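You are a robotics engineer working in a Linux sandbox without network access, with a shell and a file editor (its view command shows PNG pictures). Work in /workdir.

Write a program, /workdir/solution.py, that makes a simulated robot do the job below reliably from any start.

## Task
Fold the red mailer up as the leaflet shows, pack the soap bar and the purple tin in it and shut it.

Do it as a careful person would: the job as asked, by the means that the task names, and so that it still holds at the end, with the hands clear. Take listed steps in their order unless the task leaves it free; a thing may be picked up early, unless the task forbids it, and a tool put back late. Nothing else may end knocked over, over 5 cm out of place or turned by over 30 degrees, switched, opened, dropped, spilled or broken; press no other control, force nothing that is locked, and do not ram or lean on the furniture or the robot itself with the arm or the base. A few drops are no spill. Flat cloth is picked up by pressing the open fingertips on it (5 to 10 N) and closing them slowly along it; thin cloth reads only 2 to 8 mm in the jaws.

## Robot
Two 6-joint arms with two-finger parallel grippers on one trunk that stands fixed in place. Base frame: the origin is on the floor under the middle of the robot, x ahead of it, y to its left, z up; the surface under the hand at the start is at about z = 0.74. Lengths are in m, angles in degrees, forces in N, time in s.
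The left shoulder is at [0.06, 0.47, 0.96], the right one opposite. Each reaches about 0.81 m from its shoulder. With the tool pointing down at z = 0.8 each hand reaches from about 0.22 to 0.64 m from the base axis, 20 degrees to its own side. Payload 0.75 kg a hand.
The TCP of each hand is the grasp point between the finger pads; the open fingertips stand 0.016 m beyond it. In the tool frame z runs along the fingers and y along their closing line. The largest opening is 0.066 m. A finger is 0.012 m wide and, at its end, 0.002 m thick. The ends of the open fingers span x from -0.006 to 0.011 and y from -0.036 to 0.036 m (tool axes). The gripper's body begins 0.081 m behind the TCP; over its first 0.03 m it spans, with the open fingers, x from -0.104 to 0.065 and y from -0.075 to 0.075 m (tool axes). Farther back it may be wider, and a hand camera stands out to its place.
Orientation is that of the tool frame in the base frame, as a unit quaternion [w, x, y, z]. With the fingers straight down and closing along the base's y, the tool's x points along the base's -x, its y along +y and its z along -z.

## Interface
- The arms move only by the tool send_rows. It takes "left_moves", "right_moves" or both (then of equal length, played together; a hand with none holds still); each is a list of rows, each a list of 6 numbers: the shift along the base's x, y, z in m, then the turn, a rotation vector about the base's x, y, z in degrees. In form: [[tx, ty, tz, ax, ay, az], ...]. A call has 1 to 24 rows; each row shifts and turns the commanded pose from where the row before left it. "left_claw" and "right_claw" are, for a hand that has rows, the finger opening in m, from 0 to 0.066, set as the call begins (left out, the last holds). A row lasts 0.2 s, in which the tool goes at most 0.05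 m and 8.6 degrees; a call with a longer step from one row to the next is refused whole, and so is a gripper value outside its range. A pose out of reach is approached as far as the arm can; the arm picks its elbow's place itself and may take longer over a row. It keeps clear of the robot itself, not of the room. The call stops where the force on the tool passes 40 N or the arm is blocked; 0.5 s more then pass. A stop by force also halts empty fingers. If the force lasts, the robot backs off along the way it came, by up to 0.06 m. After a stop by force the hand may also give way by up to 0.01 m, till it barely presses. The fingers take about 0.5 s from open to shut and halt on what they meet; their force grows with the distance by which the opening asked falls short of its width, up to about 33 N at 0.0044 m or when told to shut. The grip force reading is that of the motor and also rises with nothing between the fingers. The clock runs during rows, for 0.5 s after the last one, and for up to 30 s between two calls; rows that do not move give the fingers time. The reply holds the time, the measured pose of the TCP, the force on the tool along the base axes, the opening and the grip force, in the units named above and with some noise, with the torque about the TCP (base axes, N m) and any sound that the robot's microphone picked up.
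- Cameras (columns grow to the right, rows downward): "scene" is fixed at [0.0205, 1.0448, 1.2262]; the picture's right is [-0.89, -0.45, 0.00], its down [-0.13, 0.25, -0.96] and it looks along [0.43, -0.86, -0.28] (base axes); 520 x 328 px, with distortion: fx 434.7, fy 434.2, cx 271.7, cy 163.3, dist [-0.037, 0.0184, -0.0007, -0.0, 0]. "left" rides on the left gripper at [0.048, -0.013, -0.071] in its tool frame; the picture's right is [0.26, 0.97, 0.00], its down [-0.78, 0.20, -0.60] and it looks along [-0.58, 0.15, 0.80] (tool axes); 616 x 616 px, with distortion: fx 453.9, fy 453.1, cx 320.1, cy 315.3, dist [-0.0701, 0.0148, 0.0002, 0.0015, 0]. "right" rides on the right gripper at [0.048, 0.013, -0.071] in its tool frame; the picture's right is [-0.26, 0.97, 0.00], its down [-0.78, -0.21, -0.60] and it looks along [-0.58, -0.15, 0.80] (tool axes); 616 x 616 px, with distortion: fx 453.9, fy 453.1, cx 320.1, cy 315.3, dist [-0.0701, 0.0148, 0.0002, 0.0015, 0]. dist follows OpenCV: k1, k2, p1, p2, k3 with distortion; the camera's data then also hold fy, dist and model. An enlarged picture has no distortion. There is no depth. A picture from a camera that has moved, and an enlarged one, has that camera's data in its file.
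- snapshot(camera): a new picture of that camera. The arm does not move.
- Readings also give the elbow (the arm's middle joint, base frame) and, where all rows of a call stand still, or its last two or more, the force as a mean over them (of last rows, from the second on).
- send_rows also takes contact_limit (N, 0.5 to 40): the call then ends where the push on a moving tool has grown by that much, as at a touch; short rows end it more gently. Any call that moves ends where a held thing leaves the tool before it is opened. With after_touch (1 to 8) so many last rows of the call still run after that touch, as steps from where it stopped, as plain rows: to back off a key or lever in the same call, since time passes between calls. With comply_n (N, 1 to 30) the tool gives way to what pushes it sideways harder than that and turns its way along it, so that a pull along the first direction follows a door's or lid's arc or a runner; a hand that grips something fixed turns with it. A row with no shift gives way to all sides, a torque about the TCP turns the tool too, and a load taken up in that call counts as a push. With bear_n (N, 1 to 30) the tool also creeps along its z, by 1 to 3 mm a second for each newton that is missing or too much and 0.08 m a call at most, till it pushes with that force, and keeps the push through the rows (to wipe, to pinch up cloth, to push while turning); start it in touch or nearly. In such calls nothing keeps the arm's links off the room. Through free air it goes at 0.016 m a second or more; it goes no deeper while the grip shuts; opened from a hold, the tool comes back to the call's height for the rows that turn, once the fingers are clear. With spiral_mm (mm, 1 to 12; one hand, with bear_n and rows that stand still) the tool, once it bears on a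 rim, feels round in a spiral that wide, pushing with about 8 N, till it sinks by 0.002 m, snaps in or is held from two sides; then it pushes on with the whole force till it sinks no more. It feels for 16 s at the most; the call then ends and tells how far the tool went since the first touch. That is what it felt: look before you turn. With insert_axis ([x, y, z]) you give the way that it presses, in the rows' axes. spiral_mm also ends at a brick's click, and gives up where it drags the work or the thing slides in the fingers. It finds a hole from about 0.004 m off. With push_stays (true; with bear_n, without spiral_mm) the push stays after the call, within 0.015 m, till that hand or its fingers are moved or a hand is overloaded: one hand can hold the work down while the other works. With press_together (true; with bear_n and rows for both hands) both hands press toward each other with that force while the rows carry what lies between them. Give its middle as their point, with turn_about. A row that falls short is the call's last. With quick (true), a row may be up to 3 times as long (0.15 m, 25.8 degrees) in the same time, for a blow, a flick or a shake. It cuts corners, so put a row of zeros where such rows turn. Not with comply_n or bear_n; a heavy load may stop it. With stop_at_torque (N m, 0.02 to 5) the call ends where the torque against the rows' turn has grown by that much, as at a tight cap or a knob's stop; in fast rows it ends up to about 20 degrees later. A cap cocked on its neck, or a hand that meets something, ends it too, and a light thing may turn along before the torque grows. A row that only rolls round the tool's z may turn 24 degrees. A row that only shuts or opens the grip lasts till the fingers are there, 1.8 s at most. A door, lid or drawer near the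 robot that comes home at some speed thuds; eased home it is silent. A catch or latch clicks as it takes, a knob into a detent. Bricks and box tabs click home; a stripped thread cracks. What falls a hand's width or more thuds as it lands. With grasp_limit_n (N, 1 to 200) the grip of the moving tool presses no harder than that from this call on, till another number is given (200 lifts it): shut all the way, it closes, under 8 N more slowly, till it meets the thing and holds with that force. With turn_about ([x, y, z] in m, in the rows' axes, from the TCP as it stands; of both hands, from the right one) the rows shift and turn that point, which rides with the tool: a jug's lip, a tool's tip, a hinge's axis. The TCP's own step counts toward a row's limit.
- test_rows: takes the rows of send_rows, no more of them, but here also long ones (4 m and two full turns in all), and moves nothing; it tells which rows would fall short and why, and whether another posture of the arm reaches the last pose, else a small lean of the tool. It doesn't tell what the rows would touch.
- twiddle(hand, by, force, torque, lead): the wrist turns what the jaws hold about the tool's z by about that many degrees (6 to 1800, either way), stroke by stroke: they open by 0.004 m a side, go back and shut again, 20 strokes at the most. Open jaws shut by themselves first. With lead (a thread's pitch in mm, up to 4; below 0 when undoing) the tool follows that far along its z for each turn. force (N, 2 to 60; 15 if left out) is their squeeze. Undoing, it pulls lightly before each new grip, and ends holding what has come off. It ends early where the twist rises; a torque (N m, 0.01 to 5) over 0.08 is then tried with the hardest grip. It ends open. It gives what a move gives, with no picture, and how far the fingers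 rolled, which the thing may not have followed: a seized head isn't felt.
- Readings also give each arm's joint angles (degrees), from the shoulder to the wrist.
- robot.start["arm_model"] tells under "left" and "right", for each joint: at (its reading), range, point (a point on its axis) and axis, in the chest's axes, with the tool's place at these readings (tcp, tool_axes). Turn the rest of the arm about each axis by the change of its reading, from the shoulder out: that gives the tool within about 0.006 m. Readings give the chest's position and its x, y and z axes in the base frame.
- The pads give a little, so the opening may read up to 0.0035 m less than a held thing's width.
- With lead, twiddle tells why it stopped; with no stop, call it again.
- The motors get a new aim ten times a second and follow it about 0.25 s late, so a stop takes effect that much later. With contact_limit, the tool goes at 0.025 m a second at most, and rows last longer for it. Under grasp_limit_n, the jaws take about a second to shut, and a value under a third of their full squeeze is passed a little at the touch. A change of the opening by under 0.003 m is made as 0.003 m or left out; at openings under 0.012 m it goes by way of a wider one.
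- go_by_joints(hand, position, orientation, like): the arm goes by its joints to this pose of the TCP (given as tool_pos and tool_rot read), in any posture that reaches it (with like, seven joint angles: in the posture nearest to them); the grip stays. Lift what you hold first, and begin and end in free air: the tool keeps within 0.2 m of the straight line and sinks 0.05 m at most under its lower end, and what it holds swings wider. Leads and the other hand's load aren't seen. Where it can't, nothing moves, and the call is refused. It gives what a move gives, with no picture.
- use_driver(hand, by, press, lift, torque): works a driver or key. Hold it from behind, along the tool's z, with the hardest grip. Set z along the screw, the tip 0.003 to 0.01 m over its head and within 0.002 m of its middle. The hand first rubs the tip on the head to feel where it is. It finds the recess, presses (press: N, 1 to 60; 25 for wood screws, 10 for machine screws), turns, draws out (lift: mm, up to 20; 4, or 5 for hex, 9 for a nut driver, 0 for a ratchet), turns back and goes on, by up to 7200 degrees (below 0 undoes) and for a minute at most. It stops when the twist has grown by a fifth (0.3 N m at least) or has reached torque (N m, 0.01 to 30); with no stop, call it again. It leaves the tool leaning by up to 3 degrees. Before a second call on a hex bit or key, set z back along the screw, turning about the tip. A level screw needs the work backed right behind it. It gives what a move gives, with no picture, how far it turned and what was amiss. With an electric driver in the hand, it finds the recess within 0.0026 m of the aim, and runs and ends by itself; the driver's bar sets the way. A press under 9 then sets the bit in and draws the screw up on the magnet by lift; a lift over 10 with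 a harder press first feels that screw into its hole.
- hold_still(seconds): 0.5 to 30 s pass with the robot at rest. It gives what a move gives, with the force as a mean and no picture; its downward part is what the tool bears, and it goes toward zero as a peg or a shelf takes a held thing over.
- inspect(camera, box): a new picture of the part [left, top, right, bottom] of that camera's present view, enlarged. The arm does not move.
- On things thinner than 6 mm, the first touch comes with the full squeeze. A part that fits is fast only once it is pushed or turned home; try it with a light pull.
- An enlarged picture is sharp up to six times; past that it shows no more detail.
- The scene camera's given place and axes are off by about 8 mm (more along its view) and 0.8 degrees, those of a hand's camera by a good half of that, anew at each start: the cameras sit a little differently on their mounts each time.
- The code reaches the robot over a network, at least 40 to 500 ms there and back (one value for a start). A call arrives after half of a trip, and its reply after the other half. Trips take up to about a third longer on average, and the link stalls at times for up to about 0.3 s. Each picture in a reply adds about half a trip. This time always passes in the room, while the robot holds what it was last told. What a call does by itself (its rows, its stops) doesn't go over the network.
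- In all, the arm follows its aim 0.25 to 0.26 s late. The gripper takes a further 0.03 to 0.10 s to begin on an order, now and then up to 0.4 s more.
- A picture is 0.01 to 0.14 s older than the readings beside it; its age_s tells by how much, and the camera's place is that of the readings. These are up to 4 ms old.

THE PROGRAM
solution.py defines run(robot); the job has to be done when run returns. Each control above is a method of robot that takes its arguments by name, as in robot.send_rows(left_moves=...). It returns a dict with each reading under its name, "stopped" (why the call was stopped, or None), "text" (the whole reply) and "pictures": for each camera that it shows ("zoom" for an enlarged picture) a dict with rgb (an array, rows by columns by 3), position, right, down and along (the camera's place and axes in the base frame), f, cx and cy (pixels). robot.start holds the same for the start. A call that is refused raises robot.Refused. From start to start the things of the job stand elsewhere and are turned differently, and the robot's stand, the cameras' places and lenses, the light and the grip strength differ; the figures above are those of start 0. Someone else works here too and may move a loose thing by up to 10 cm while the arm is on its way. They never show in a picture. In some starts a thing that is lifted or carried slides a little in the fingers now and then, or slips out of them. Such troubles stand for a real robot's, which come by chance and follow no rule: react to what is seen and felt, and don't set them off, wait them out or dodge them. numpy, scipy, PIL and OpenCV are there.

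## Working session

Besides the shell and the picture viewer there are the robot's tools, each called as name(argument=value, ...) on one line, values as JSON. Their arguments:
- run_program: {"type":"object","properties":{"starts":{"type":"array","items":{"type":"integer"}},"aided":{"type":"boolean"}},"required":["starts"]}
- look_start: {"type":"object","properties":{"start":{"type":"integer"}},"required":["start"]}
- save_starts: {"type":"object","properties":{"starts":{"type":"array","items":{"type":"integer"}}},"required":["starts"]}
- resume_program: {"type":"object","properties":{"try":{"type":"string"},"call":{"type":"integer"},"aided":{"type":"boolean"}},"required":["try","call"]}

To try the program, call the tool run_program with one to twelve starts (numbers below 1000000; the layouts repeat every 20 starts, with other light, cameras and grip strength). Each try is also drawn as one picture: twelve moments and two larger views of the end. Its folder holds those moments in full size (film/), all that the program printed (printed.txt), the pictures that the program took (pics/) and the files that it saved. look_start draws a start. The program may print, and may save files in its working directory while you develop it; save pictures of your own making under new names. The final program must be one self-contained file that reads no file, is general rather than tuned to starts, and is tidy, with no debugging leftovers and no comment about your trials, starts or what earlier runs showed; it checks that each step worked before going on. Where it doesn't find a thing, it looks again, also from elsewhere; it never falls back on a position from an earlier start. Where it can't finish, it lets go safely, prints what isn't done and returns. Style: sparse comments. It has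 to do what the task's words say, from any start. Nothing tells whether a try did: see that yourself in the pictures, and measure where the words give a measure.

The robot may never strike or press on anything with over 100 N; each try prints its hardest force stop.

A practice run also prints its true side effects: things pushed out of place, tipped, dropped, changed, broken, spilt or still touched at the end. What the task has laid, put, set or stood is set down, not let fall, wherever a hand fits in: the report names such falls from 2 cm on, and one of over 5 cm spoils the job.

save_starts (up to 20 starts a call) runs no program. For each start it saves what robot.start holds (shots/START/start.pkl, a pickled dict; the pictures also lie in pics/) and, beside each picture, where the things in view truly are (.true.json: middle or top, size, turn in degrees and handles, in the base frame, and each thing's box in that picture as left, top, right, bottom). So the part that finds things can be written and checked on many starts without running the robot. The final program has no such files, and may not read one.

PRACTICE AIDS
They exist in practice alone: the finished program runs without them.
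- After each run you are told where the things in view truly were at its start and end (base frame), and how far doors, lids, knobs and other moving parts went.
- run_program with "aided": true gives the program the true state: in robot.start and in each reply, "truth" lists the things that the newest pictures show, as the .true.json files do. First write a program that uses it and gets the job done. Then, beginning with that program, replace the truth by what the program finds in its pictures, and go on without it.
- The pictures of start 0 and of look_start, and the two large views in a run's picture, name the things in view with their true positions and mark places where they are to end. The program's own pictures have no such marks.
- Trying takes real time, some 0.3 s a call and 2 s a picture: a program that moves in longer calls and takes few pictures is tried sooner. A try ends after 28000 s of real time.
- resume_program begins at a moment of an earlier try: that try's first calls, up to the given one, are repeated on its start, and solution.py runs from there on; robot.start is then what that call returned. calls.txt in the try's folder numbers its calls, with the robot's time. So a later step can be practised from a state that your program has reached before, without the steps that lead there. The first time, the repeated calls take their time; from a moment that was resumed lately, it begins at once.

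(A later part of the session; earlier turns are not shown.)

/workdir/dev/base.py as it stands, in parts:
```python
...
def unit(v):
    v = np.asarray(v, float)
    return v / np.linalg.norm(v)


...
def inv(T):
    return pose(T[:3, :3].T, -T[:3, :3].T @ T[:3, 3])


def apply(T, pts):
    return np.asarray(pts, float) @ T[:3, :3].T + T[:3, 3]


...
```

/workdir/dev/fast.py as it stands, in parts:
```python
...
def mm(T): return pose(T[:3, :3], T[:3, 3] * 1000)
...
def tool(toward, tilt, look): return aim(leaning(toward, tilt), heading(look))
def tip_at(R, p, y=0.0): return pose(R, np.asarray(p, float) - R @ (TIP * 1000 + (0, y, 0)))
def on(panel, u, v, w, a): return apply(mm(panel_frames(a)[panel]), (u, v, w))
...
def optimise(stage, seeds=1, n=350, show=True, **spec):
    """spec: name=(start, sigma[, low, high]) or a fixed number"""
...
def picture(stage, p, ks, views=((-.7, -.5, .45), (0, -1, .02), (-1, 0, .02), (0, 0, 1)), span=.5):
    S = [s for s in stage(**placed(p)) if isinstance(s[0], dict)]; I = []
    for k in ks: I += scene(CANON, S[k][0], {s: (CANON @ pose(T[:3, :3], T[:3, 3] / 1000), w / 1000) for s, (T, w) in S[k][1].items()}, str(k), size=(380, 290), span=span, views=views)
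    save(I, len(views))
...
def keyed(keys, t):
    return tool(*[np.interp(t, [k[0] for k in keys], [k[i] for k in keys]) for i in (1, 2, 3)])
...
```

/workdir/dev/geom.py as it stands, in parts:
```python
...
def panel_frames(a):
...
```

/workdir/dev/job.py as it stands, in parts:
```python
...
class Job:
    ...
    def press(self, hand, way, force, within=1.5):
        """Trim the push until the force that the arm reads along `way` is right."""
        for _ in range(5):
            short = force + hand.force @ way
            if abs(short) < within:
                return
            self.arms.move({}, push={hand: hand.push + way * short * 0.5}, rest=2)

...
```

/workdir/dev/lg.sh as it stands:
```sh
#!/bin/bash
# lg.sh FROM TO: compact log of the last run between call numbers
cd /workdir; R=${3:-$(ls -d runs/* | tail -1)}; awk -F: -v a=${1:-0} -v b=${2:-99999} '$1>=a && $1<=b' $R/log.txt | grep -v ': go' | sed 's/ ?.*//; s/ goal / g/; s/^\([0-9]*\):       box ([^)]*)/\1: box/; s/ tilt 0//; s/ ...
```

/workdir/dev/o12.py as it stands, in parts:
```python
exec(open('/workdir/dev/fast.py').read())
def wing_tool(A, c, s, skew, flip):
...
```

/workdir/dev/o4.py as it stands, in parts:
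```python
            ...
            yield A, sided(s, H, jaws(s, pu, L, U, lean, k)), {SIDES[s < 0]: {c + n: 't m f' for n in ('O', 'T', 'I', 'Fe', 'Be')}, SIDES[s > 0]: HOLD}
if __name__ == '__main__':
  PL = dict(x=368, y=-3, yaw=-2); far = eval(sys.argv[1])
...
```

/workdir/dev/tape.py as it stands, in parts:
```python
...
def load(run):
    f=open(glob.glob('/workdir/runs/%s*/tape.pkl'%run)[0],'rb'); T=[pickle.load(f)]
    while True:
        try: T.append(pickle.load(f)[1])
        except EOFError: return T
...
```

```bash
cd /workdir && W=150 dev/lg.sh 175 1000 | grep -v -E "at (120|140|7|20|40) |beside|over \||off \||back \|" | sed 's/lFe=9[01] lBe=9[01] //; s/lFe=89 lBe=89 //'
```

```text
176: at 142 r (15.4 -60.3 41.6) g(15 -62 39) F (-3 -2 6) w0 box (-2 -2) -1.2 B=136 lid=2 lFe=-5 lBe=-2 rFe=-5 rW=26 
179: hard r (13.6 -60.6 38.3) g(12 -62 36) F (2 4 10) w0 box (-2 -2) -1.2 B=140 lid=2 lFe=-5 lBe=-6 rFe=-5 rBe=-6 rW=26 
181: hard r (12.1 -60.6 36.2) g(12 -62 36) F (3 4 13) w0 box (-2 -2) -1.2 B=143 lid=2 lFe=-5 lBe=-12 rFe=-5 rBe=-12 rW=26 
183: box -5.2 moved (-2 -2) -1.2 B=148 lFe=-5 lBe=-29 rFe=-5 rBe=-29 rW=23
185: box -5.5 moved (-2 -3) -1.5 B=88 lFe=-5 lBe=-12 rBe=-12 rW=23
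188: box -5.5 moved (-2 -3) -1.5 F=83 B=88 lFe=-5 lBe=-12 rBe=-12 rW=23
194: box -5.0 moved (-3 -2) -1.0 lFe=-5 rFe=-5 rBe=-12 rW=23
194: ==== checkpoint after stage 4
202: box -5.5 moved (0 0) -0.5 B=88 lFe=-5 lBe=-12 rBe=-12 rW=23
204: at 45 r (37.6 -117.1 26.0) g(37 -116 25) F (4 1 -3) w0 lFe=-5 lBe=-12 rFe=-5 rBe=33 rW=23 
206: at 90 r (24.5 -89.9 36.1) g(25 -90 34) F (3 -0 -4) w0 box (0 0) -0.5 B=90 lFe=-5 lBe=-12 rFe=-5 rBe=88 rW=23 
212: at 152 r (40.5 -53.3 32.3) g(40 -54 31) F (-3 -2 2) w0 box (0 0) -0.5 B=72 lFe=-5 lBe=-12 rFe=-5 rBe=150 rW=23 
215: box -5.5 moved (1 0) -0.5 F=83 B=72 lFe=-5 lBe=-12 rFe=-5 rBe=152 rW=23
219: box -5.5 moved (1 0) -0.5 F=83 lFe=-5 lBe=-12 rBe=90 rW=23
225: box -5.5 moved (1 0) -0.5 F=83 lFe=-5 lBe=-12 rFe=-5 rBe=90
227: at 45 r (-39.0 -116.8 23.3) g(-37 -116 25) F (-3 -1 2) w0 box (1 0) -0.5 F=96 lFe=-5 lBe=-12 rFe=32 rBe=90 
229: at 90 r (-24.3 -89.5 32.6) g(-25 -90 34) F (-2 -3 3) w0 box (1 0) -0.2 F=87 lFe=-5 lBe=-12 rFe=88 rBe=90 rO=-2 rW=23 
235: at 152 r (-39.0 -51.5 30.9) g(-40 -54 31) F (-1 -3 1) w0 box (1 0) -0.2 F=72 B=72 lFe=-5 lBe=-12 rFe=157 rBe=90 
238: box -5.2 moved (1 0) -0.2 F=72 B=72 lFe=-5 lBe=-12 rFe=158 rBe=90
242: box -5.0 moved (1 0) 0.0 lFe=-5 lBe=-12 rFe=94 rBe=90 rW=23
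247: box -5.0 moved (0 0) 0.0 lFe=-5 rFe=94 rBe=90 rW=23
247: ==== checkpoint after stage 5
257: box -5.2 moved (1 1) -0.2 B=72 lBe=-12 rFe=94 rBe=90 rW=23
259: at 45 l (39.6 117.8 24.4) g(37 116 25) F (5 1 -2) w0 box (1 1) 0.0 lFe=-5 lBe=31 rFe=94 rBe=90 rW=23 
261: at 90 l (24.2 90.0 35.2) g(25 90 34) F (3 0 -4) w0 box (1 1) -0.2 B=90 lFe=-5 lBe=89 rFe=94 rBe=90 
267: at 152 l (39.9 52.4 31.5) g(40 54 31) F (-4 2 2) w0 box (1 1) -0.2 B=72 lFe=-5 lBe=151 rFe=94 rBe=90 
270: box -5.2 moved (1 1) -0.2 B=72 lFe=-5 lBe=153 rFe=94 rBe=90
274: box -5.2 moved (1 1) -0.2 F=72 lBe=90 rFe=94 rBe=90 rW=23
281: box -5.2 moved (1 1) -0.2 F=72 lFe=-5 lBe=90 rFe=94 rBe=90 rW=23
283: at 45 l (-38.8 115.4 25.4) g(-37 116 25) F (-4 2 2) w0 box (1 2) -0.5 F=92 lFe=35 lBe=90 rFe=94 rBe=90 rW=23 
285: at 90 l (-25.7 89.3 33.5) g(-25 90 34) F (-2 3 2) w0 box (1 2) -0.5 F=88 lFe=88 lBe=90 rFe=94 rBe=90 rW=23 
291: at 152 l (-42.4 53.4 31.1) g(-40 54 31) F (1 0 2) w0 box (1 2) -0.5 F=71 B=72 lFe=160 lBe=90 rFe=94 rBe=90 rW=23 
294: box -5.5 moved (1 2) -0.5 F=71 B=72 lFe=163 lBe=90 rFe=94 rBe=90 rW=23
298: box -5.0 moved (1 2) 0.0 lFe=97 lBe=90 rFe=94 rBe=90 rW=23
303: box -5.0 moved (0 0) 0.0 lFe=97 rFe=94 rBe=90 rW=23
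303: ==== checkpoint after stage 6
314: box -5.7 moved (1 -1) -0.7 F=71 B=72 lFe=97 lBe=90 rFe=94 rBe=90
316: at 85 r (-59.7 -30.1 49.3) g(-63 -30 48) F (-2 -2 -2) w0 box (1 -1) -0.5 F=87 B=72 lFe=97 lBe=90 rFe=94 rBe=90 
318: at 95 r (-53.6 -31.0 49.5) g(-54 -30 49) F (-3 -5 2) w0 box (1 -1) -0.5 F=93 B=72 lFe=97 lBe=90 rFe=94 rBe=90 
322: box -5.5 moved (1 -1) -0.5 F=85 B=72 lFe=97 lBe=90 rFe=94 rBe=90
327: astride | l (-19 128 3) e(-2 1 -0) F(-6 7 24) w0.0 | r (83 -98 112) e(1 -0 0) F(-2 -2 1) w66.1 
328: box -5.5 moved (1 -1) -0.5 B=72 lFe=97 lBe=90 rFe=94 rBe=90 rW=23
332: bent r (55.7 -96.3 116.1) g(54 -96 116) F (-2 -0 3) w2 box (1 -2) 0.0 lid=3 lFe=97 lBe=90 rFe=94 rBe=90 rW=-23 
336: eased r (59.2 -98.2 115.7) g(59 -98 115) F (3 1 -3) w2 box (1 -2) 0.0 lid=2 lFe=97 lBe=90 rFe=94 rBe=90 
339: box -5.2 moved (2 -2) -0.2 F=85 lFe=97 lBe=90 rBe=90
345: box -5.0 moved (1 -1) 0.0 lFe=97 rFe=94 rBe=90
345: ==== checkpoint after stage 7
356: box -5.5 moved (1 0) -0.5 F=85 B=88 lFe=97 lBe=90 rFe=94 rBe=90
359: down l (-12.4 212.3 -2.2) g(-10 208 -2) F (-4 3 20) w66 box (1 0) -0.5 F=85 B=88 lFe=97 lBe=90 rFe=94 rBe=90 
361: in l (-11.5 204.5 -1.9) g(-10 201 -3) F (-6 17 16) w66 box (1 0) -0.5 F=85 B=88 lFe=97 lBe=90 rFe=94 rBe=90 
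369: at 62 l (-9.4 174.7 42.4) g(-10 173 42) F (1 5 4) w66 box (1 0) -0.5 F=85 B=88 lFe=97 lBe=90 lT=14 lI=48 rFe=94 rBe=90 
372: box -5.5 moved (1 0) -0.5 F=85 B=88 lFe=97 lBe=90 lT=14 lI=50 rFe=94 rBe=90
374: box -5.5 moved (1 0) -0.5 F=85 B=88 lFe=97 lBe=90 lO=11 lT=8 lI=39 rFe=94 rBe=90
382: box -5.5 moved (1 0) -0.5 F=85 B=88 lFe=97 lBe=90 lI=24 rFe=94 rBe=90
385: wedge l (-10.7 160.3 7.5) g(-10 160 8) F (-3 2 1) w66 box (1 0) -0.5 F=85 B=88 lFe=97 lBe=90 lO=4 lT=2 lI=27 rFe=94 rBe=90 
388: at 18 l (-10.4 158.2 27.6) g(-10 157 30) F (2 -0 -5) w66 box (1 0) -0.2 F=85 B=88 lFe=97 lBe=90 lO=18 lT=3 lI=27 rFe=94 rBe=90 
390: at 50 l (-9.7 130.6 64.1) g(-10 132 62) F (-0 2 -3) w66 box (1 0) -0.2 F=85 B=88 lFe=97 lBe=90 lO=51 lT=4 lI=28 rFe=94 rBe=90 
392: at 80 l (-10.9 95.8 77.1) g(-10 96 75) F (-3 3 1) w66 box (1 0) -0.2 F=85 B=88 lFe=97 lBe=90 lO=78 lT=4 lI=29 rFe=94 rBe=90 
394: at 94 l (-10.9 78.3 76.4) g(-10 78 75) F (-2 4 1) w66 box (1 0) -0.2 F=85 B=88 lFe=97 lBe=90 lO=90 lT=5 lI=30 rFe=94 rBe=90 
397: box -5.2 moved (1 0) -0.2 F=85 B=88 lFe=97 lBe=90 lO=90 lT=6 lI=32 rFe=94 rBe=90
399: box -5.2 moved (1 0) -0.2 F=85 B=88 lFe=97 lBe=90 lO=50 lI=25 rFe=94 rBe=90
402: box -5.2 moved (1 0) -0.2 F=85 B=88 lFe=97 lBe=90 lI=25 rFe=94 rBe=90
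403: ==== checkpoint after stage 8
405: open | l (-9 153 36) e(-1 0 0) F(-2 0 2) w36.1 | r (-9 -24 3) e(0 -2 -0) F(-4 -4 25) w0.0 
406: box -5.2 moved (1 0) -0.2 F=85 B=88 lFe=97 lBe=90 lO=50 lI=25 rFe=94 rBe=90
409: roll 0.5 l (-8.2 122.5 48.1) g(-8 123 49) F (-3 1 1) w43 box (1 0) -0.2 F=85 B=88 lFe=97 lBe=90 lO=68 lI=25 rFe=94 rBe=90 
411: roll 1.0 l (-7.3 91.0 54.3) g(-8 91 54) F (-0 3 -2) w40 box (1 0) -0.2 F=85 B=88 lFe=97 lBe=90 lO=90 lT=5 lI=28 rFe=94 rBe=90 
414: roll 1.5 l (-6.8 87.0 52.7) g(-8 86 52) F (0 3 0) w40 box (1 0) -0.2 F=85 B=88 lFe=97 lBe=90 lO=90 lT=11 lI=40 rFe=94 rBe=90 
416: roll 2.0 l (-6.6 83.5 50.8) g(-8 83 50) F (-0 4 2) w36 box (1 0) -0.2 F=85 B=88 lFe=97 lBe=96 lO=91 lT=22 lI=48 rFe=94 rBe=90 
419: roll 2.5 l (-6.7 81.6 48.7) g(-8 81 46) F (-1 2 3) w33 box (1 0) -0.2 F=85 B=88 lFe=97 lBe=95 lO=91 lT=39 lI=49 rFe=94 rBe=90 
421: roll 3.0 l (-6.8 79.4 46.3) g(-8 81 43) F (1 1 2) w28 box (1 0) -0.2 F=85 B=88 lFe=97 lBe=91 lO=90 lT=57 lI=49 rFe=94 rBe=90 
427: alone l (-6.6 77.6 48.0) g(-8 81 43) F (-1 0 2) w28 box (1 -1) -0.2 F=85 B=88 lFe=97 lBe=91 lO=90 lT=57 lI=41 rFe=94 rBe=90 
429: roll 3.5 l (-7.5 77.6 40.3) g(-8 79 40) F (1 -0 2) w27 box (1 -1) -0.2 F=85 B=88 lFe=97 lBe=90 lO=90 lT=84 lI=42 rFe=94 rBe=90 
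431: roll 4.0 l (-9.5 76.9 37.3) g(-8 78 36) F (-1 1 2) w27 box (1 -1) -0.2 F=85 B=88 lO=88 lT=94 lI=42 rFe=94 rBe=90 
434: roll 4.5 l (-9.3 76.4 28.0) g(-8 77 30) F (-1 2 4) w27 box (1 -1) -0.2 F=85 B=88 lFe=90 lBe=89 lO=89 lT=96 lI=54 rFe=94 rBe=90 
436: roll 5.0 l (-9.2 76.5 22.8) g(-8 77 24) F (-2 3 4) w27 box (1 1) -0.6 F=85 B=88 lFe=90 lBe=89 lO=89 lT=96 lI=55 rFe=94 rBe=90 
439: roll 6.0 l (-7.9 75.9 12.7) g(-8 75 14) F (-2 3 3) w32 box (1 3) -0.8 F=86 B=87 lO=89 lT=97 lI=56 rFe=94 rBe=90 
441: pinch l (-7.8 78.4 13.7) g(-8 79 14) F (-2 3 2) w24 box (2 2) -0.5 F=86 B=87 lO=89 lT=94 lI=68 rFe=94 rBe=90 
444: pinch l (-8.7 82.9 11.8) g(-8 82 14) F (-1 4 2) w16 box (3 0) -0.2 F=85 B=87 lFe=89 lBe=90 lO=90 lT=70 lI=106 rFe=94 rBe=90 
446: pinch l (-9.2 85.0 10.7) g(-8 85 14) F (2 -3 -2) w11 box (3 2) -0.2 F=85 B=87 lO=90 lT=77 lI=102 rFe=94 rBe=90 
448: pinch l (-8.6 85.2 11.5) g(-8 85 14) F (2 -3 -0) w8 box (3 2) -0.2 F=85 B=87 lO=90 lT=78 lI=102 rFe=94 rBe=90 
451: ease 8 l (-8.8 85.3 8.5) g(-8 85 11) F (0 -0 18) w9 box (3 2) -0.2 F=86 B=88 lO=90 lT=81 lI=100 rFe=94 rBe=90 ['heard: click, click
454: open l (-6.7 84.3 8.1) g(-8 85 11) F (-0 -0 -2) w25 box (-1 1) -0.6 F=88 B=88 lO=90 lT=81 lI=98 rFe=94 rBe=90 
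457: box -5.6 moved (-1 1) -0.6 F=88 B=88 lO=90 lT=81 lI=98 rFe=94
460: box -6.0 moved (-1 1) -1.0 lFe=90 lO=90 lT=81 rFe=94 rBe=90
460: ==== checkpoint after stage 9
474: box -5.6 moved (1 -1) 0.4 F=88 B=88 lO=90 lT=81 lI=98 rFe=94 rBe=90
477: down r (-13.6 -211.8 -1.1) g(-10 -208 -1) F (-2 -3 25) w66 box (1 -1) 0.4 F=88 B=88 lO=90 lT=81 lI=98 rFe=94 rBe=90 
479: in r (-12.7 -207.1 -0.9) g(-10 -201 -2) F (-6 -21 17) w66 box (1 -1) 0.4 F=88 B=88 lO=90 lT=81 lI=98 rFe=94 rBe=90 
487: at 62 r (-12.6 -175.1 40.5) g(-10 -173 43) F (-3 -6 1) w66 box (2 0) 0.8 F=88 B=88 lO=90 lT=81 lI=98 rFe=94 rBe=90 rO=7 rT=12 rI=42
490: box -5.2 moved (2 0) 0.8 F=88 B=88 lO=90 lT=81 lI=98 rFe=94 rBe=90 rO=7 rT=12 rI=43
492: box -5.5 moved (2 -1) 0.6 F=88 B=88 lO=90 lT=81 lI=98 rFe=94 rBe=90 rO=13 rT=9 rI=36
500: box -5.2 moved (3 -1) 0.8 F=88 B=88 lO=90 lT=81 lI=98 rFe=94 rBe=90 rI=20
503: wedge r (-8.6 -160.7 8.3) g(-10 -160 8) F (-1 -3 2) w66 box (3 -1) 0.8 F=88 B=88 lO=90 lT=81 lI=98 rFe=94 rBe=90 rO=5 rT=3 rI=24 
506: at 18 r (-9.9 -157.6 29.6) g(-10 -157 30) F (1 -2 -4) w66 box (3 -1) 0.8 F=88 B=88 lO=90 lT=81 lI=98 rFe=94 rBe=90 rO=20 rT=3 rI=24
508: at 50 r (-8.1 -130.2 64.0) g(-10 -132 62) F (-1 -2 -3) w66 box (3 -1) 0.8 F=88 B=88 lO=90 lT=81 lI=98 rFe=94 rO=54 rT=4 rI=24 
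510: at 80 r (-10.1 -96.2 76.4) g(-10 -96 75) F (-2 -3 1) w66 box (3 -1) 0.8 F=88 B=88 lO=90 lT=81 lI=98 rFe=94 rO=80 rT=4 rI=24 
512: at 94 r (-9.5 -79.4 74.9) g(-10 -78 75) F (-2 -6 2) w66 box (3 -1) 0.8 F=88 B=88 lO=90 lT=81 lI=98 rFe=94 rO=90 rT=9 rI=31 
515: box -5.2 moved (3 -1) 0.8 F=88 B=88 lO=90 lT=81 lI=98 rFe=94 rO=90 rT=10 rI=32
517: box -5.2 moved (3 -1) 0.8 F=88 B=88 lO=90 lT=81 lI=98 rFe=94 rO=50 rI=21
520: box -5.2 moved (3 -1) 0.8 F=88 B=88 lO=90 lT=81 lI=98 rFe=94 rBe=90 rI=21
521: ==== checkpoint after stage 10
523: open | l (-9 24 2) e(0 2 0) F(-5 5 22) w0.0 | r (-7 -153 36) e(1 0 1) F(-2 -1 1) w36.1 
524: box -5.2 moved (3 -1) 0.8 F=88 B=88 lO=90 lT=81 lI=98 rFe=94 rBe=90 rO=50 rI=21
527: roll 0.5 r (-6.4 -124.0 47.6) g(-8 -123 49) F (-2 -2 3) w43 box (3 -1) 0.8 F=88 B=88 lO=90 lT=81 lI=98 rFe=94 rBe=90 rO=68 rI=21 
529: roll 1.0 r (-6.4 -89.6 56.8) g(-8 -91 54) F (-2 -4 -3) w40 box (3 -1) 0.8 F=88 B=88 lO=90 lT=81 lI=98 rFe=94 rBe=90 rO=90 rT=7 rI=2
532: roll 1.5 r (-6.1 -86.0 54.3) g(-8 -86 52) F (1 -4 1) w40 box (3 -1) 0.8 F=88 B=88 lO=90 lT=81 lI=98 rFe=94 rBe=90 rO=90 rT=14 rI=39
534: roll 2.0 r (-6.2 -83.2 52.3) g(-8 -83 50) F (2 -3 2) w37 box (3 -1) 0.8 F=88 B=88 lO=90 lT=81 lI=98 rFe=94 rBe=91 rO=90 rT=25 rI=43
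537: roll 2.5 r (-6.3 -80.8 48.5) g(-8 -81 46) F (1 -3 3) w32 box (3 -1) 0.8 F=88 B=88 lO=90 lT=81 lI=98 rFe=94 rBe=90 rO=90 rT=45 rI=46
540: roll 3.0 r (-11.1 -82.9 36.3) g(-8 -81 43) F (0 -2 5) w27 box (4 -1) 0.8 F=88 B=88 lO=90 lT=81 lI=98 rFe=90 rBe=90 rO=88 rT=90 rI=4
546: alone r (-13.6 -81.6 34.0) g(-8 -81 43) F (1 -2 5) w27 box (2 -0) 1.3 F=88 B=88 lFe=90 lT=81 lI=98 rFe=89 rBe=89 rO=88 rT=94 rI=43 
548: roll 3.5 r (-13.8 -79.0 36.2) g(-8 -79 40) F (-1 -0 -1) w27 box (3 1) 0.2 F=88 B=88 lFe=90 lT=81 lI=98 rFe=89 rBe=89 rO=88 rT=94 rI=38 
550: roll 4.0 r (-11.9 -77.5 32.8) g(-8 -78 36) F (-2 -2 3) w27 box (4 2) 0.2 F=88 B=88 lFe=90 lT=81 lI=98 rFe=89 rBe=89 rO=88 rT=98 rI=46 
553: roll 4.5 r (-9.5 -76.7 28.1) g(-8 -77 30) F (-2 -3 4) w30 box (5 1) 0.8 F=88 B=88 lFe=90 lT=81 lI=98 rFe=89 rBe=89 rO=88 rT=98 rI=47 
555: roll 5.0 r (-8.0 -76.5 25.1) g(-8 -77 24) F (-2 -2 4) w30 box (5 -0) 0.6 F=88 B=88 lFe=90 lT=81 lI=98 rFe=89 rBe=89 rO=89 rT=98 rI=49 
558: roll 6.0 r (-7.4 -77.0 13.5) g(-8 -75 14) F (-2 -4 4) w30 box (5 -2) 1.3 F=88 B=88 lFe=90 lT=81 lI=98 rFe=89 rBe=89 rO=89 rT=98 rI=56 
560: pinch r (-9.2 -78.1 13.1) g(-8 -79 14) F (-1 -3 6) w23 box (5 1) 0.2 F=88 B=88 lFe=90 lT=81 lI=98 rFe=89 rBe=89 rO=89 rT=89 rI=75 
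562: pinch r (-11.2 -82.6 12.6) g(-8 -82 14) F (2 5 1) w16 box (2 -1) 1.0 F=88 B=88 lFe=90 lT=81 lI=98 rFe=89 rBe=89 rO=89 rT=75 rI=97 
565: pinch r (-7.2 -84.7 14.0) g(-8 -84 14) F (-1 -1 -1) w11 box (4 0) 1.1 F=88 B=88 lFe=90 lT=81 lI=98 rFe=90 rBe=90 rO=90 rT=70 rI=107 
567: pinch r (-5.7 -83.6 14.4) g(-8 -85 14) F (1 3 -2) w8 box (8 2) 0.2 F=88 B=88 lFe=90 lT=81 lI=98 rFe=90 rBe=90 rO=90 rT=73 rI=107 
570: ease 8 r (-6.9 -85.3 12.2) g(-8 -85 11) F (-0 -2 26) w9 box (6 -0) -0.2 F=88 B=88 lFe=90 lO=90 lT=81 lI=98 rBe=90 rO=90 rT=77 rI=103 
573: ease 5 r (-6.9 -85.2 12.1) g(-8 -85 8) F (-1 -4 26) w9 box (6 -0) -0.2 F=88 B=88 lFe=90 lO=90 lT=81 lI=98 rBe=90 rO=90 rT=77 rI=103 
576: ease 3 r (-6.7 -84.9 12.2) g(-8 -85 5) F (-6 -11 29) w9 box (6 0) -0.1 F=88 B=88 lFe=90 lO=90 lT=81 lI=98 rBe=90 rO=90 rT=77 rI=103 
578: box -6.1 moved (6 0) -0.1 F=88 B=88 lFe=90 lO=90 lT=81 lI=98 rBe=90 rO=90 rT=77 rI=103
581: box 90.6 moved (-94 -258) 96.6 tilt 15 F=89 B=89 lFe=90 lO=90 lT=81 lI=98 rBe=90 rO=90 rT=80 rI=100
581: ==== checkpoint after stage 11
581: end ['heard: click, click'] 
582: box 90.6 moved (0 0) 0.0 tilt 15 F=89 B=89 lFe=90 lO=90 lT=81 lI=98 rBe=90 rO=90 rT=80 rI=100
```

```bash
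cd /workdir
cat > dev/o13.py <<'E'
exec(open('/workdir/dev/fast.py').read())
DONE = dict(F=88, B=88, **{c + k: v for c in 'lr' for k, v in dict(Fe=90, Be=90, O=90, T=80, I=99).items()})
def clamp(s, cu, cp, look=180):
    return tip_at(tool(0, cp, look), (cu, s * 85, 44)), 9
def span(a, b, along, flip):
    y = unit(b - a); z = unit(along - y * (along @ y)); y = y * flip
    return tip_at(np.column_stack([np.cross(y, z), y, z]), (a + b) / 2), np.linalg.norm(b - a)
def touch(c): return {c + k: 't m' for k in ('O', 'T', 'I', 'Fe', 'Be')}
def wing(s, cu, cp, u, skew, flip):
    c, o = ('l', 'r') if s > 0 else ('r', 'l'); me, other = ('left', 'right') if s > 0 else ('right', 'left')
    for th, real in ((-30, 0), (10, 10), (50, 50), (90, 90), (125, 125), (165, 165)):
        A = dict(DONE, **{c + 'W': real, o + 'W': 97 if s < 0 else 0}); F = panel_frames(A)['lid']
        b = on(c + 'W', u, s * 113, 0, dict(A, **{c + 'W': th})); w = apply(inv(mm(F)), b)[2]
        a = b - F[:3, 2] * (w if th > 92 else 38)
        yield A, {other: clamp(-s, cu, cp), me: span(a, b, F[:3, :3] @ (-np.sin(np.radians(skew)), -s * np.cos(np.radians(skew)), 0), flip)}, {other: touch(o), me: {c + 'W': 't m', 'lid': 't m f'}}
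P = dict(x=378, y=-3, yaw=-3)
def twist(cu, cp, v, r, skew, flip, top, lid):
    for th in (0, 35, 70, top):
        A = dict(DONE, lW=97, rW=97, tuck=th, lid=lid * th / top); F = panel_frames(A)['tuck']
        p = on('tuck', 213.5 + r, v, 1.5, A); n = F[:3, 2] * 1.5
        yield A, dict(left=clamp(1, cu, cp), right=span(p - n, p + n, F[:3, :3] @ (-np.cos(np.radians(skew)), np.sin(np.radians(skew)), 0), flip)), dict(left=touch('l'), right={'tuck': 't m f'})
if __name__ == '__main__':
  for s in (1, -1):
    for flip in (1, -1):
        p = optimise(wing, 1, 120, s=s, cu=(-25, 4, -32, -10), cp=(22, 4), u=(170, 5, 160, 182), skew=(30, 10), flip=flip, **P)
  for flip in (1, -1):
    p = optimise(twist, 1, 150, cu=-28, cp=24, v=(-30, 10, -55, 30), r=(26, 3, 20, 34), skew=(45, 10), flip=flip, top=100, lid=(-3, 3, -10, 5), **P)
E
time python3 dev/o13.py
```

```text
wing -3.1 s=1 flip=1 x=378 y=-3 yaw=-3 cu=-25 cp=0 u=166 skew=10 | -2 l f--lW@5; 7 l f+-lW@0; 8 l q4@5; 9 r f--rT@0; 9 l table@0
wing -3.0 s=1 flip=-1 x=378 y=-3 yaw=-3 cu=-25 cp=0 u=172 skew=8 | -2 l f+-lW@5; 7 l q4@5; 9 r f--rT@0; 9 l f--lW@0; 10 l q6@3
wing -4.4 s=-1 flip=1 x=378 y=-3 yaw=-3 cu=-31 cp=19 u=178 skew=12 | -2 r f--rW@5; 3 l f+-lT@0; 5 r q4@4; 9 r f+-rW@0; 9 r q6@3
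wing -4.3 s=-1 flip=-1 x=378 y=-3 yaw=-3 cu=-31 cp=19 u=179 skew=11 | -2 r f+-rW@5; 3 l f+-lT@0; 5 r q4@4; 9 r f--rW@0; 18 r m+-tuck@3
twist -8.9 cu=-28 cp=24 flip=1 top=100 x=378 y=-3 yaw=-3 v=-55 r=26 skew=26 lid=-10 | -8 r q4@3; -5 hands rail-block@3; -3 r m+-rW@3; 1 l f+-lT@0; 8 r q5@1
twist -3.9 cu=-28 cp=24 flip=-1 top=100 x=378 y=-3 yaw=-3 v=-55 r=33 skew=14 lid=-10 | 0 r m--rW@3; 1 l f+-lT@0; 1 r q4@3; 4 r q6@1; 6 hands rail-cam@3
real	0m15.680s
user	0m14.124s
sys	0m1.464s
```

```bash
cd /workdir && sed -i 's/((120 - abs(q4)) \* .5, c + . q4.)/((150 - abs(q4)) * .5, c + " q4")/' dev/fast.py && cat > dev/o14.py <<'E'
__name__ = 'x'; exec(open('/workdir/dev/o13.py').read())
def squeeze(cu, cp, v, r, skew, flip, s0):
    for th, real, lid in ((30, 55, 0), (60, 60, 0), (95, 95, 0), (130, 130, 0), (168, 168, 0), (168, 168, 25), (168, 168, 48), (140, 140, 52), (110, 110, 55), (108, 108, 72)):
        A = dict(DONE, lW=95, rW=95, tuck=real, lid=lid); F = panel_frames(A)['lid']
        b = on('tuck', 213.5 + r, v, 0, dict(A, tuck=th)); l = apply(inv(mm(F)), b)
        a = apply(mm(F), (min(l[0], 200), v, 0))
        sk = skew if lid == 0 else s0
        H = dict(right=span(a, b, F[:3, :3] @ (-np.cos(np.radians(sk)), np.sin(np.radians(sk)), 0), flip))
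        if th == 30: a = apply(mm(F), (l[0] - 15, v, -20)); H = dict(right=span(a, b, F[:3, :3] @ (-np.cos(np.radians(sk)), np.sin(np.radians(sk)), 0), flip))
        if lid == 0: H['left'] = clamp(1, cu, cp)
        yield A, H, dict(left=touch('l'), right={'tuck': 't m f', 'lid': 't m f'})
for flip in (1, -1):
    p = optimise(twist, 1, 200, cu=(-28, 4, -33, -10), cp=(20, 4), v=(-40, 10, -60, 30), r=(30, 3, 22, 35), skew=(20, 10), flip=flip, top=98, lid=(-5, 3, -8, 5), **P)
    if flip < 0: picture(twist, p, (0, 3))
for flip in (1, -1):
    p = optimise(squeeze, 1, 150, cu=(-28, 4, -33, -10), cp=(20, 4), v=(-40, 10, -55, 30), r=(32, 3, 26, 38), skew=(45, 10), s0=(55, 10), flip=flip, **P)
E
time python3 dev/o14.py
```

```text
twist -3.6 flip=1 top=98 x=378 y=-3 yaw=-3 cu=-13 cp=24 v=-60 r=35 skew=29 lid=-8 | 0 l cam-lW@1; 0 l f+-lT@2; 3 r m+-rW@3; 4 r q5@1; 6 r q4@3
twist -1.4 flip=-1 top=98 x=378 y=-3 yaw=-3 cu=-31 cp=19 v=-37 r=35 skew=25 lid=-5 | 3 l f+-lT@0; 4 r f--rW@3; 6 r q6@1; 7 hands rail-cam@3; 9 r q4@3
squeeze -10.5 flip=1 x=378 y=-3 yaw=-3 cu=-30 cp=22 v=-55 r=26 skew=24 s0=67 | -7 r f+-rO@9; -6 r m+-rW@5; -4 r q6@5; -4 r q4@9; -0 r m--rW@8
squeeze -10.3 flip=-1 x=378 y=-3 yaw=-3 cu=-28 cp=26 v=-55 r=26 skew=24 s0=67 | -7 r f--rO@9; -6 r m--rW@5; -4 r q4@9; -1 r m+-rW@8; 1 l f+-lT@0
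real	0m13.524s
user	0m12.949s
sys	0m0.572s
```

View /workdir/pics/a.png

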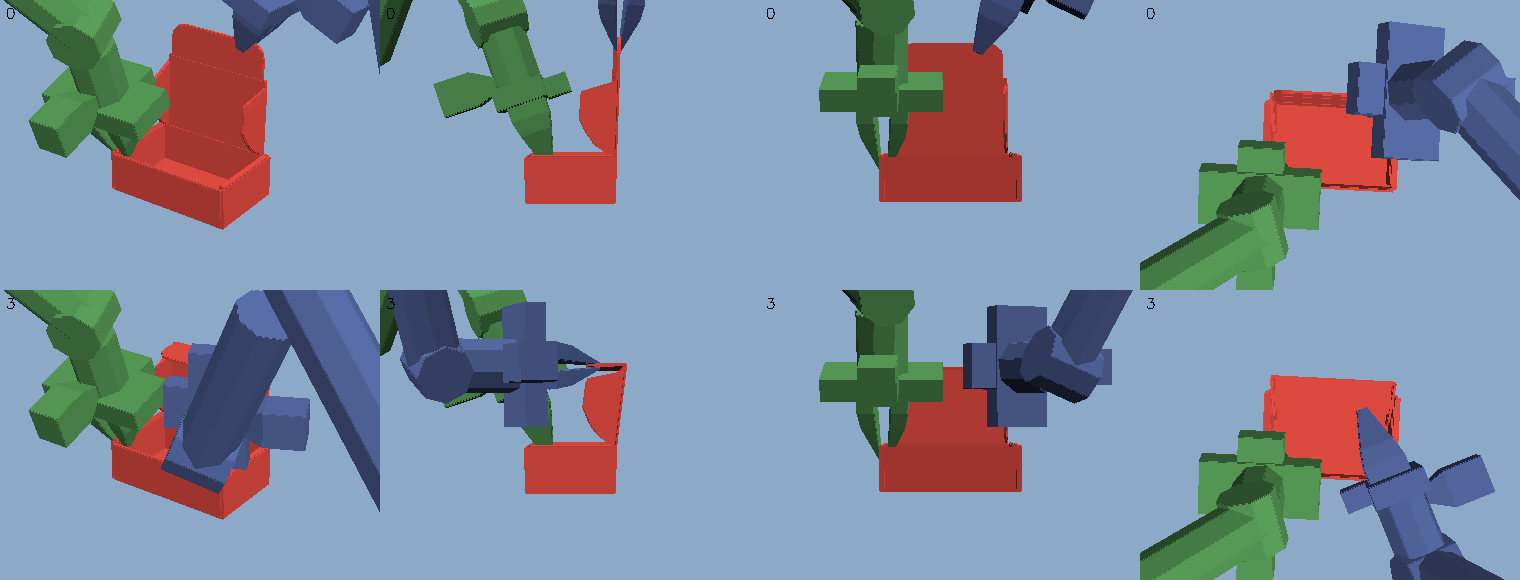

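```bash
cd /workdir && cat > dev/o14.py <<'E'
__name__ = 'x'; exec(open('/workdir/dev/o13.py').read())
def twist(cu, cp, v, r, skew, flip, top, lid):
    for th in (0, 35, 70, top):
        A = dict(DONE, tuck=th, lid=lid * th / top); F = panel_frames(A)['tuck']
        p = on('tuck', 213.5 + r, v, 1.5, A); n = F[:3, 2] * 1.5
        yield A, dict(left=clamp(1, cu, cp), right=span(p - n, p + n, F[:3, :3] @ (-np.cos(np.radians(skew)), np.sin(np.radians(skew)), 0), flip)), dict(left=touch('l'), right={'tuck': 't m f'})
def squeeze(cu, cp, v, r, skew, flip):
    for th, real in ((30, 58), (60, 60), (95, 95), (130, 130), (168, 168)):
        A = dict(DONE, tuck=real); F = panel_frames(A)['lid']
        b = on('tuck', 213.5 + r, v, 0, dict(A, tuck=th)); w = apply(inv(mm(F)), b)[2]
        a = b - F[:3, 2] * (w if th > 92 else 40)
        yield A, dict(left=clamp(1, cu, cp), right=span(a, b, F[:3, :3] @ (-np.cos(np.radians(skew)), np.sin(np.radians(skew)), 0), flip)), dict(left=touch('l'), right={'tuck': 't m f', 'lid': 't m f'})
def close(u0, u1, v, t0, i0, k0, t1, i1, k1):
    for a, real in ((-15, 0), (0, 0), (30, 30), (60, 60), (90, 90)):
        A = dict(DONE, lW=92, rW=92, tuck=100, lid=real)
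        yield A, dict(right=(tip_at(keyed([(0, t0, i0, k0), (70, t1, i1, k1)], a), on('lid', u0, v, -4, dict(A, lid=a))), 0)), dict(right={'lid': 't'})
for flip in (1, -1):
    p = optimise(twist, 1, 150, cu=(-28, 4, -33, -10), cp=(20, 4), v=(-45, 10, -60, 30), r=(30, 3, 22, 35), skew=(60, 10), flip=flip, top=105, lid=(-5, 3, -8, 5), **P)
for flip in (1, -1):
    p = optimise(squeeze, 1, 100, cu=(-28, 4, -33, -10), cp=(20, 4), v=(-30, 10, -50, 30), r=38, skew=(35, 10), flip=flip, **P)
p = optimise(close, 2, 150, u0=195, u1=0, v=(-40, 10, -60, 0), t0=(120, 10), i0=(45, 8), k0=(100, 40), t1=(90, 10), i1=(20, 8), k1=(100, 40), **P)
E
time python3 dev/o14.py; python3 - <<'E'
import json,glob,numpy as np
TP=np.load('/workdir/dev/true_poses.npy')
for i in range(20):
    T={}
    for f in glob.glob('/workdir/shots/%d/pics/*.true.json'%i)+glob.glob('/workdir/shots/%d/*.true.json'%i):
        d=json.load(open(f)); d=d if isinstance(d,list) else d.get('things',d)
        for t in d: T[t['name']]=t
    print(i,np.round(TP[i],2),[(n[:6],t['centre'][:2],t['yaw']) for n,t in T.items() if 'mailer' not in n])
E
```

```text
twist -4.1 flip=1 top=105 x=378 y=-3 yaw=-3 cu=-30 cp=11 v=-60 r=28 skew=68 lid=-8 | -3 r q6@1; -1 r q4@3; 6 l m+-F@0; 11 r f+-rW@3; 13 r f+-lid@1
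twist 1.0 flip=-1 top=105 x=378 y=-3 yaw=-3 cu=-30 cp=11 v=-59 r=29 skew=74 lid=-8 | 5 r q4@3; 6 r f--rW@3; 6 l m+-F@0; 11 r f--lid@1; 12 r f+-lid@2
squeeze -0.6 r=38 flip=1 x=378 y=-3 yaw=-3 cu=-30 cp=17 v=-18 skew=22 | 2 l cam-tuck@2; 4 l f+-lT@0; 10 r f+-rW@4; 11 r reach@0; 14 r f--rW@3
squeeze -0.7 r=38 flip=-1 x=378 y=-3 yaw=-3 cu=-30 cp=17 v=-25 skew=18 | 2 l cam-tuck@2; 4 l f+-lT@0; 9 r f--rW@4; 9 r reach@0; 12 r f+-rW@3
close -0.8 u0=195 u1=0 x=378 y=-3 yaw=-3 v=-60 t0=129 i0=52 k0=111 t1=99 i1=5 k1=113 | 1 r m+-lid@1; 5 r reach@0; 7 r t+-rW@3; 10 r q2@0; 20 r f+-lid@0
close -0.4 u0=195 u1=0 x=378 y=-3 yaw=-3 v=-60 t0=128 i0=56 k0=-67 t1=129 i1=21 k1=164 | 1 r m--lid@1; 3 r m+-lid@2; 7 r t+-rW@3; 7 r reach@0; 10 r q2@0
0 [ 0.39 -0.07 -0.55] [('soap b', [0.564, 0.173], 92.0), ('purple', [0.601, -0.363], 20.0), ('pink s', [0.42, -0.486], -94.0), ('red sa', [0.515, -0.486], -86.0), ('orange', [0.33, -0.484], -94.0), ('white ', [0.605, -0.488], -86.0)]
1 [ 0.36  0.   -0.13] [('soap b', [0.655, 0.265], -63.0), ('purple', [0.62, -0.215], 115.0)]
2 [ 0.36 -0.05 -1.17] [('soap b', [0.376, 0.127], -100.0), ('purple', [0.483, -0.405], -154.0)]
3 [ 0.38  0.05 -0.35] [('soap b', [0.585, 0.167], 161.0), ('purple', [0.526, -0.19], -16.0), ('pink s', [0.42, -0.436], -94.0)]
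real	0m10.397s
user	0m9.316s
sys	0m1.063s
Traceback (most recent call last):
  File "<stdin>", line 8, in <module>
KeyError: 'yaw'
```

```bash
cd /workdir && cat > dev/o15.py <<'E'
__name__ = 'x'; exec(open('/workdir/dev/o13.py').read())
def top(s, u, to, tilt, k):
    R = tool(s * to, tilt, s * k); return tip_at(R, (u, s * 84, 59.5 + 6.5 * abs(R[2, 0]) + 2.5 * abs(R[2, 1]))), 0
def close(hu, to, tilt, k, v, sk0, sk1, flip):
    for lid, ua, th in ((-12, 196, None), (0, 196, None), (25, 194, None), (48, 190, None), (56, 190, 108), (72, 190, 108), (90, 195, 0)):
        A = dict(DONE, lW=92, rW=92, tuck=th or (90 if th == 0 else 100), lid=max(lid, 0))
        a = on('lid', ua, v, -1, dict(A, lid=lid))
        b = on('tuck', 213.5 + 25, v, -1, A) if th else a + (-66, 0, 0)
        sk = np.radians(np.interp(lid, (0, 50), (sk0, sk1)))
        H = dict(right=span(a, b, np.array([0, np.sin(sk), -np.cos(sk)]), flip))
        if lid < 80: H['left'] = top(1, hu, to, tilt, k)
        yield A, H, dict(left=touch('l'), right={'lid': 't m', 'tuck': 't'})
def rest(hu, to, tilt, k):
    for th in (0, 50, 100, 168):
        yield dict(DONE, tuck=th), dict(left=top(1, hu, to, tilt, k)), dict(left=touch('l'))
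    yield dict(DONE, tuck=100, rW=95), dict(right=top(-1, hu, to, tilt, k)), dict(right=touch('r'))
for flip in (1, -1):
    p = optimise(close, 1, 200, hu=-38, to=(-80, 10), tilt=(45, 6, 20, 52), k=(0, 60), v=(0, 10, -10, 30), sk0=(30, 8), sk1=(25, 8), flip=flip, **P)
p = optimise(rest, 2, 100, hu=-6, to=(-80, 10), tilt=(25, 6, 10, 30), k=(-90, 60), **P)
E
time python3 dev/o15.py; python3 - <<'E'
import json,glob,numpy as np
TP=np.load('/workdir/dev/true_poses.npy')
for i in range(20):
    T={}
    for f in glob.glob('/workdir/shots/%d/pics/*.true.json'%i)+glob.glob('/workdir/shots/%d/*.true.json'%i):
        d=json.load(open(f)); d=d if isinstance(d,list) else d.get('things',d)
        for t in d: T[t['name']]=t
    print(i,'%.2f %.2f %4.0f'%(TP[i][0],TP[i][1],np.degrees(TP[i][2])),' '.join('%s(%.2f %.2f %s)'%(n[:4],*t['centre'][:2],t.get('yaw','')) for n,t in T.items() if 'mailer' not in n))
print(set(T))
E
```

```text
close -3.2 hu=-38 flip=1 x=378 y=-3 yaw=-3 to=-108 tilt=52 k=33 v=-7 sk0=12 sk1=3 | -2 r m+-tuck@0; 1 r m--tuck@1; 4 l t--lW@5; 7 r reach@0; 10 l t+-F@0
close -3.7 hu=-38 flip=-1 x=378 y=-3 yaw=-3 to=-98 tilt=52 k=39 v=-7 sk0=11 sk1=19 | -2 r m--tuck@0; 1 r m+-tuck@1; 2 r q6@4; 5 l t--lW@5; 6 r q5@5
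rest 1.5 hu=-6 x=378 y=-3 yaw=-3 to=-70 tilt=26 k=-16 | 5 r f+-rW@4; 5 l rail-tuck@2; 6 r q5@4; 8 l block-tuck@0; 10 l q5@0
rest 0.5 hu=-6 x=378 y=-3 yaw=-3 to=-73 tilt=28 k=-84 | 5 r q5@4; 5 l rail-lW@0; 5 r f--rW@4; 9 l q5@0; 37 l q2@0
0 0.39 -0.07  -32 soap(0.56 0.17 92.0) purp(0.60 -0.36 20.0) pink(0.42 -0.49 -94.0) red (0.52 -0.49 -86.0) oran(0.33 -0.48 -94.0) whit(0.60 -0.49 -86.0)
1 0.36 0.00   -7 soap(0.66 0.27 -63.0) purp(0.62 -0.21 115.0)
2 0.36 -0.05  -67 soap(0.38 0.13 -100.0) purp(0.48 -0.41 -154.0)
3 0.38 0.05  -20 soap(0.58 0.17 161.0) purp(0.53 -0.19 -16.0) pink(0.42 -0.44 -94.0)
4 0.37 -0.06   28 soap(0.62 0.25 118.0) purp(0.64 -0.23 177.0) fros(0.32 -0.64 -90.0) bulb(0.32 -0.71 -90.0) red (0.48 -0.73 ) bras(0.32 -0.86 -90.0) salt(0.32 -0.55 -90.0) wood(0.48 -0.67 -90.0) oran(0.33 -0.43 -94.0) pink(0.42 -0.44 -94.0)
5 0.37 -0.06  -14 soap(0.53 0.21 63.0) purp(0.54 -0.29 -152.0) oran(0.33 -0.43 -94.0)
6 0.40 0.10  -27 soap(0.57 0.24 109.0) purp(0.50 -0.25 -28.0)
7 0.36 0.05    5 soap(0.62 0.29 -164.0) purp(0.50 -0.12 -51.0) oran(0.33 -0.33 -94.0) pink(0.42 -0.34 -94.0)
8 0.39 0.03   77 soap(0.58 0.21 -113.0) purp(0.57 -0.25 140.0) fros(0.32 -0.64 -90.0) bulb(0.32 -0.71 -90.0)
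9 0.30 -0.10  -14 soap(0.49 0.10 6.0) purp(0.44 -0.36 -94.0) pink(0.37 -0.54 -94.0)
10 0.36 -0.07   15 soap(0.55 0.15 -8.0) purp(0.47 -0.38 -165.0)
11 0.36 0.11    0 soap(0.62 0.23 -159.0) purp(0.52 -0.19 -75.0)
12 0.38 -0.08  -24 soap(0.57 0.17 -177.0) purp(0.56 -0.30 -103.0) oran(0.33 -0.48 -94.0)
13 0.39 0.05  349 soap(0.60 0.20 -73.0) purp(0.46 -0.30 17.0)
14 0.34 0.03   20 soap(0.50 0.25 -148.0) purp(0.51 -0.15 166.0)
15 0.40 0.08  -76 soap(0.54 0.24 -7.0) purp(0.57 -0.26 10.0) red (0.48 -0.73 ) wood(0.48 -0.67 -90.0) fros(0.32 -0.64 -90.0) bras(0.32 -0.86 -90.0) salt(0.32 -0.55 -90.0) pink(0.42 -0.44 -94.0) red (0.52 -0.44 -86.0)
16 0.34 -0.01   15 soap(0.47 0.21 -66.0) purp(0.61 -0.21 24.0)
17 0.33 -0.15    4 soap(0.39 0.17 20.0) purp(0.54 -0.29 -130.0)
18 0.42 0.05  235 soap(0.58 0.27 -155.0) purp(0.54 -0.18 -173.0)
19 0.36 -0.03  -15 soap(0.53 0.15 45.0) purp(0.44 -0.34 56.0) pink(0.42 -0.49 -94.0)
{'red mailer right wall top', 'red mailer', 'red mailer right back ear', 'purple tin', 'red mailer right inner wall', 'red mailer front wall', 'red mailer left outer wall', 'red mailer back wall', 'red mailer right outer wall', 'red mailer left front ear', 'red mailer lid', 'red mailer inside', 'soap bar', 'red mailer right lid wing', 'pink salt slab', 'red mailer left wall top'}
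real	0m10.167s
user	0m8.987s
sys	0m1.136s
```

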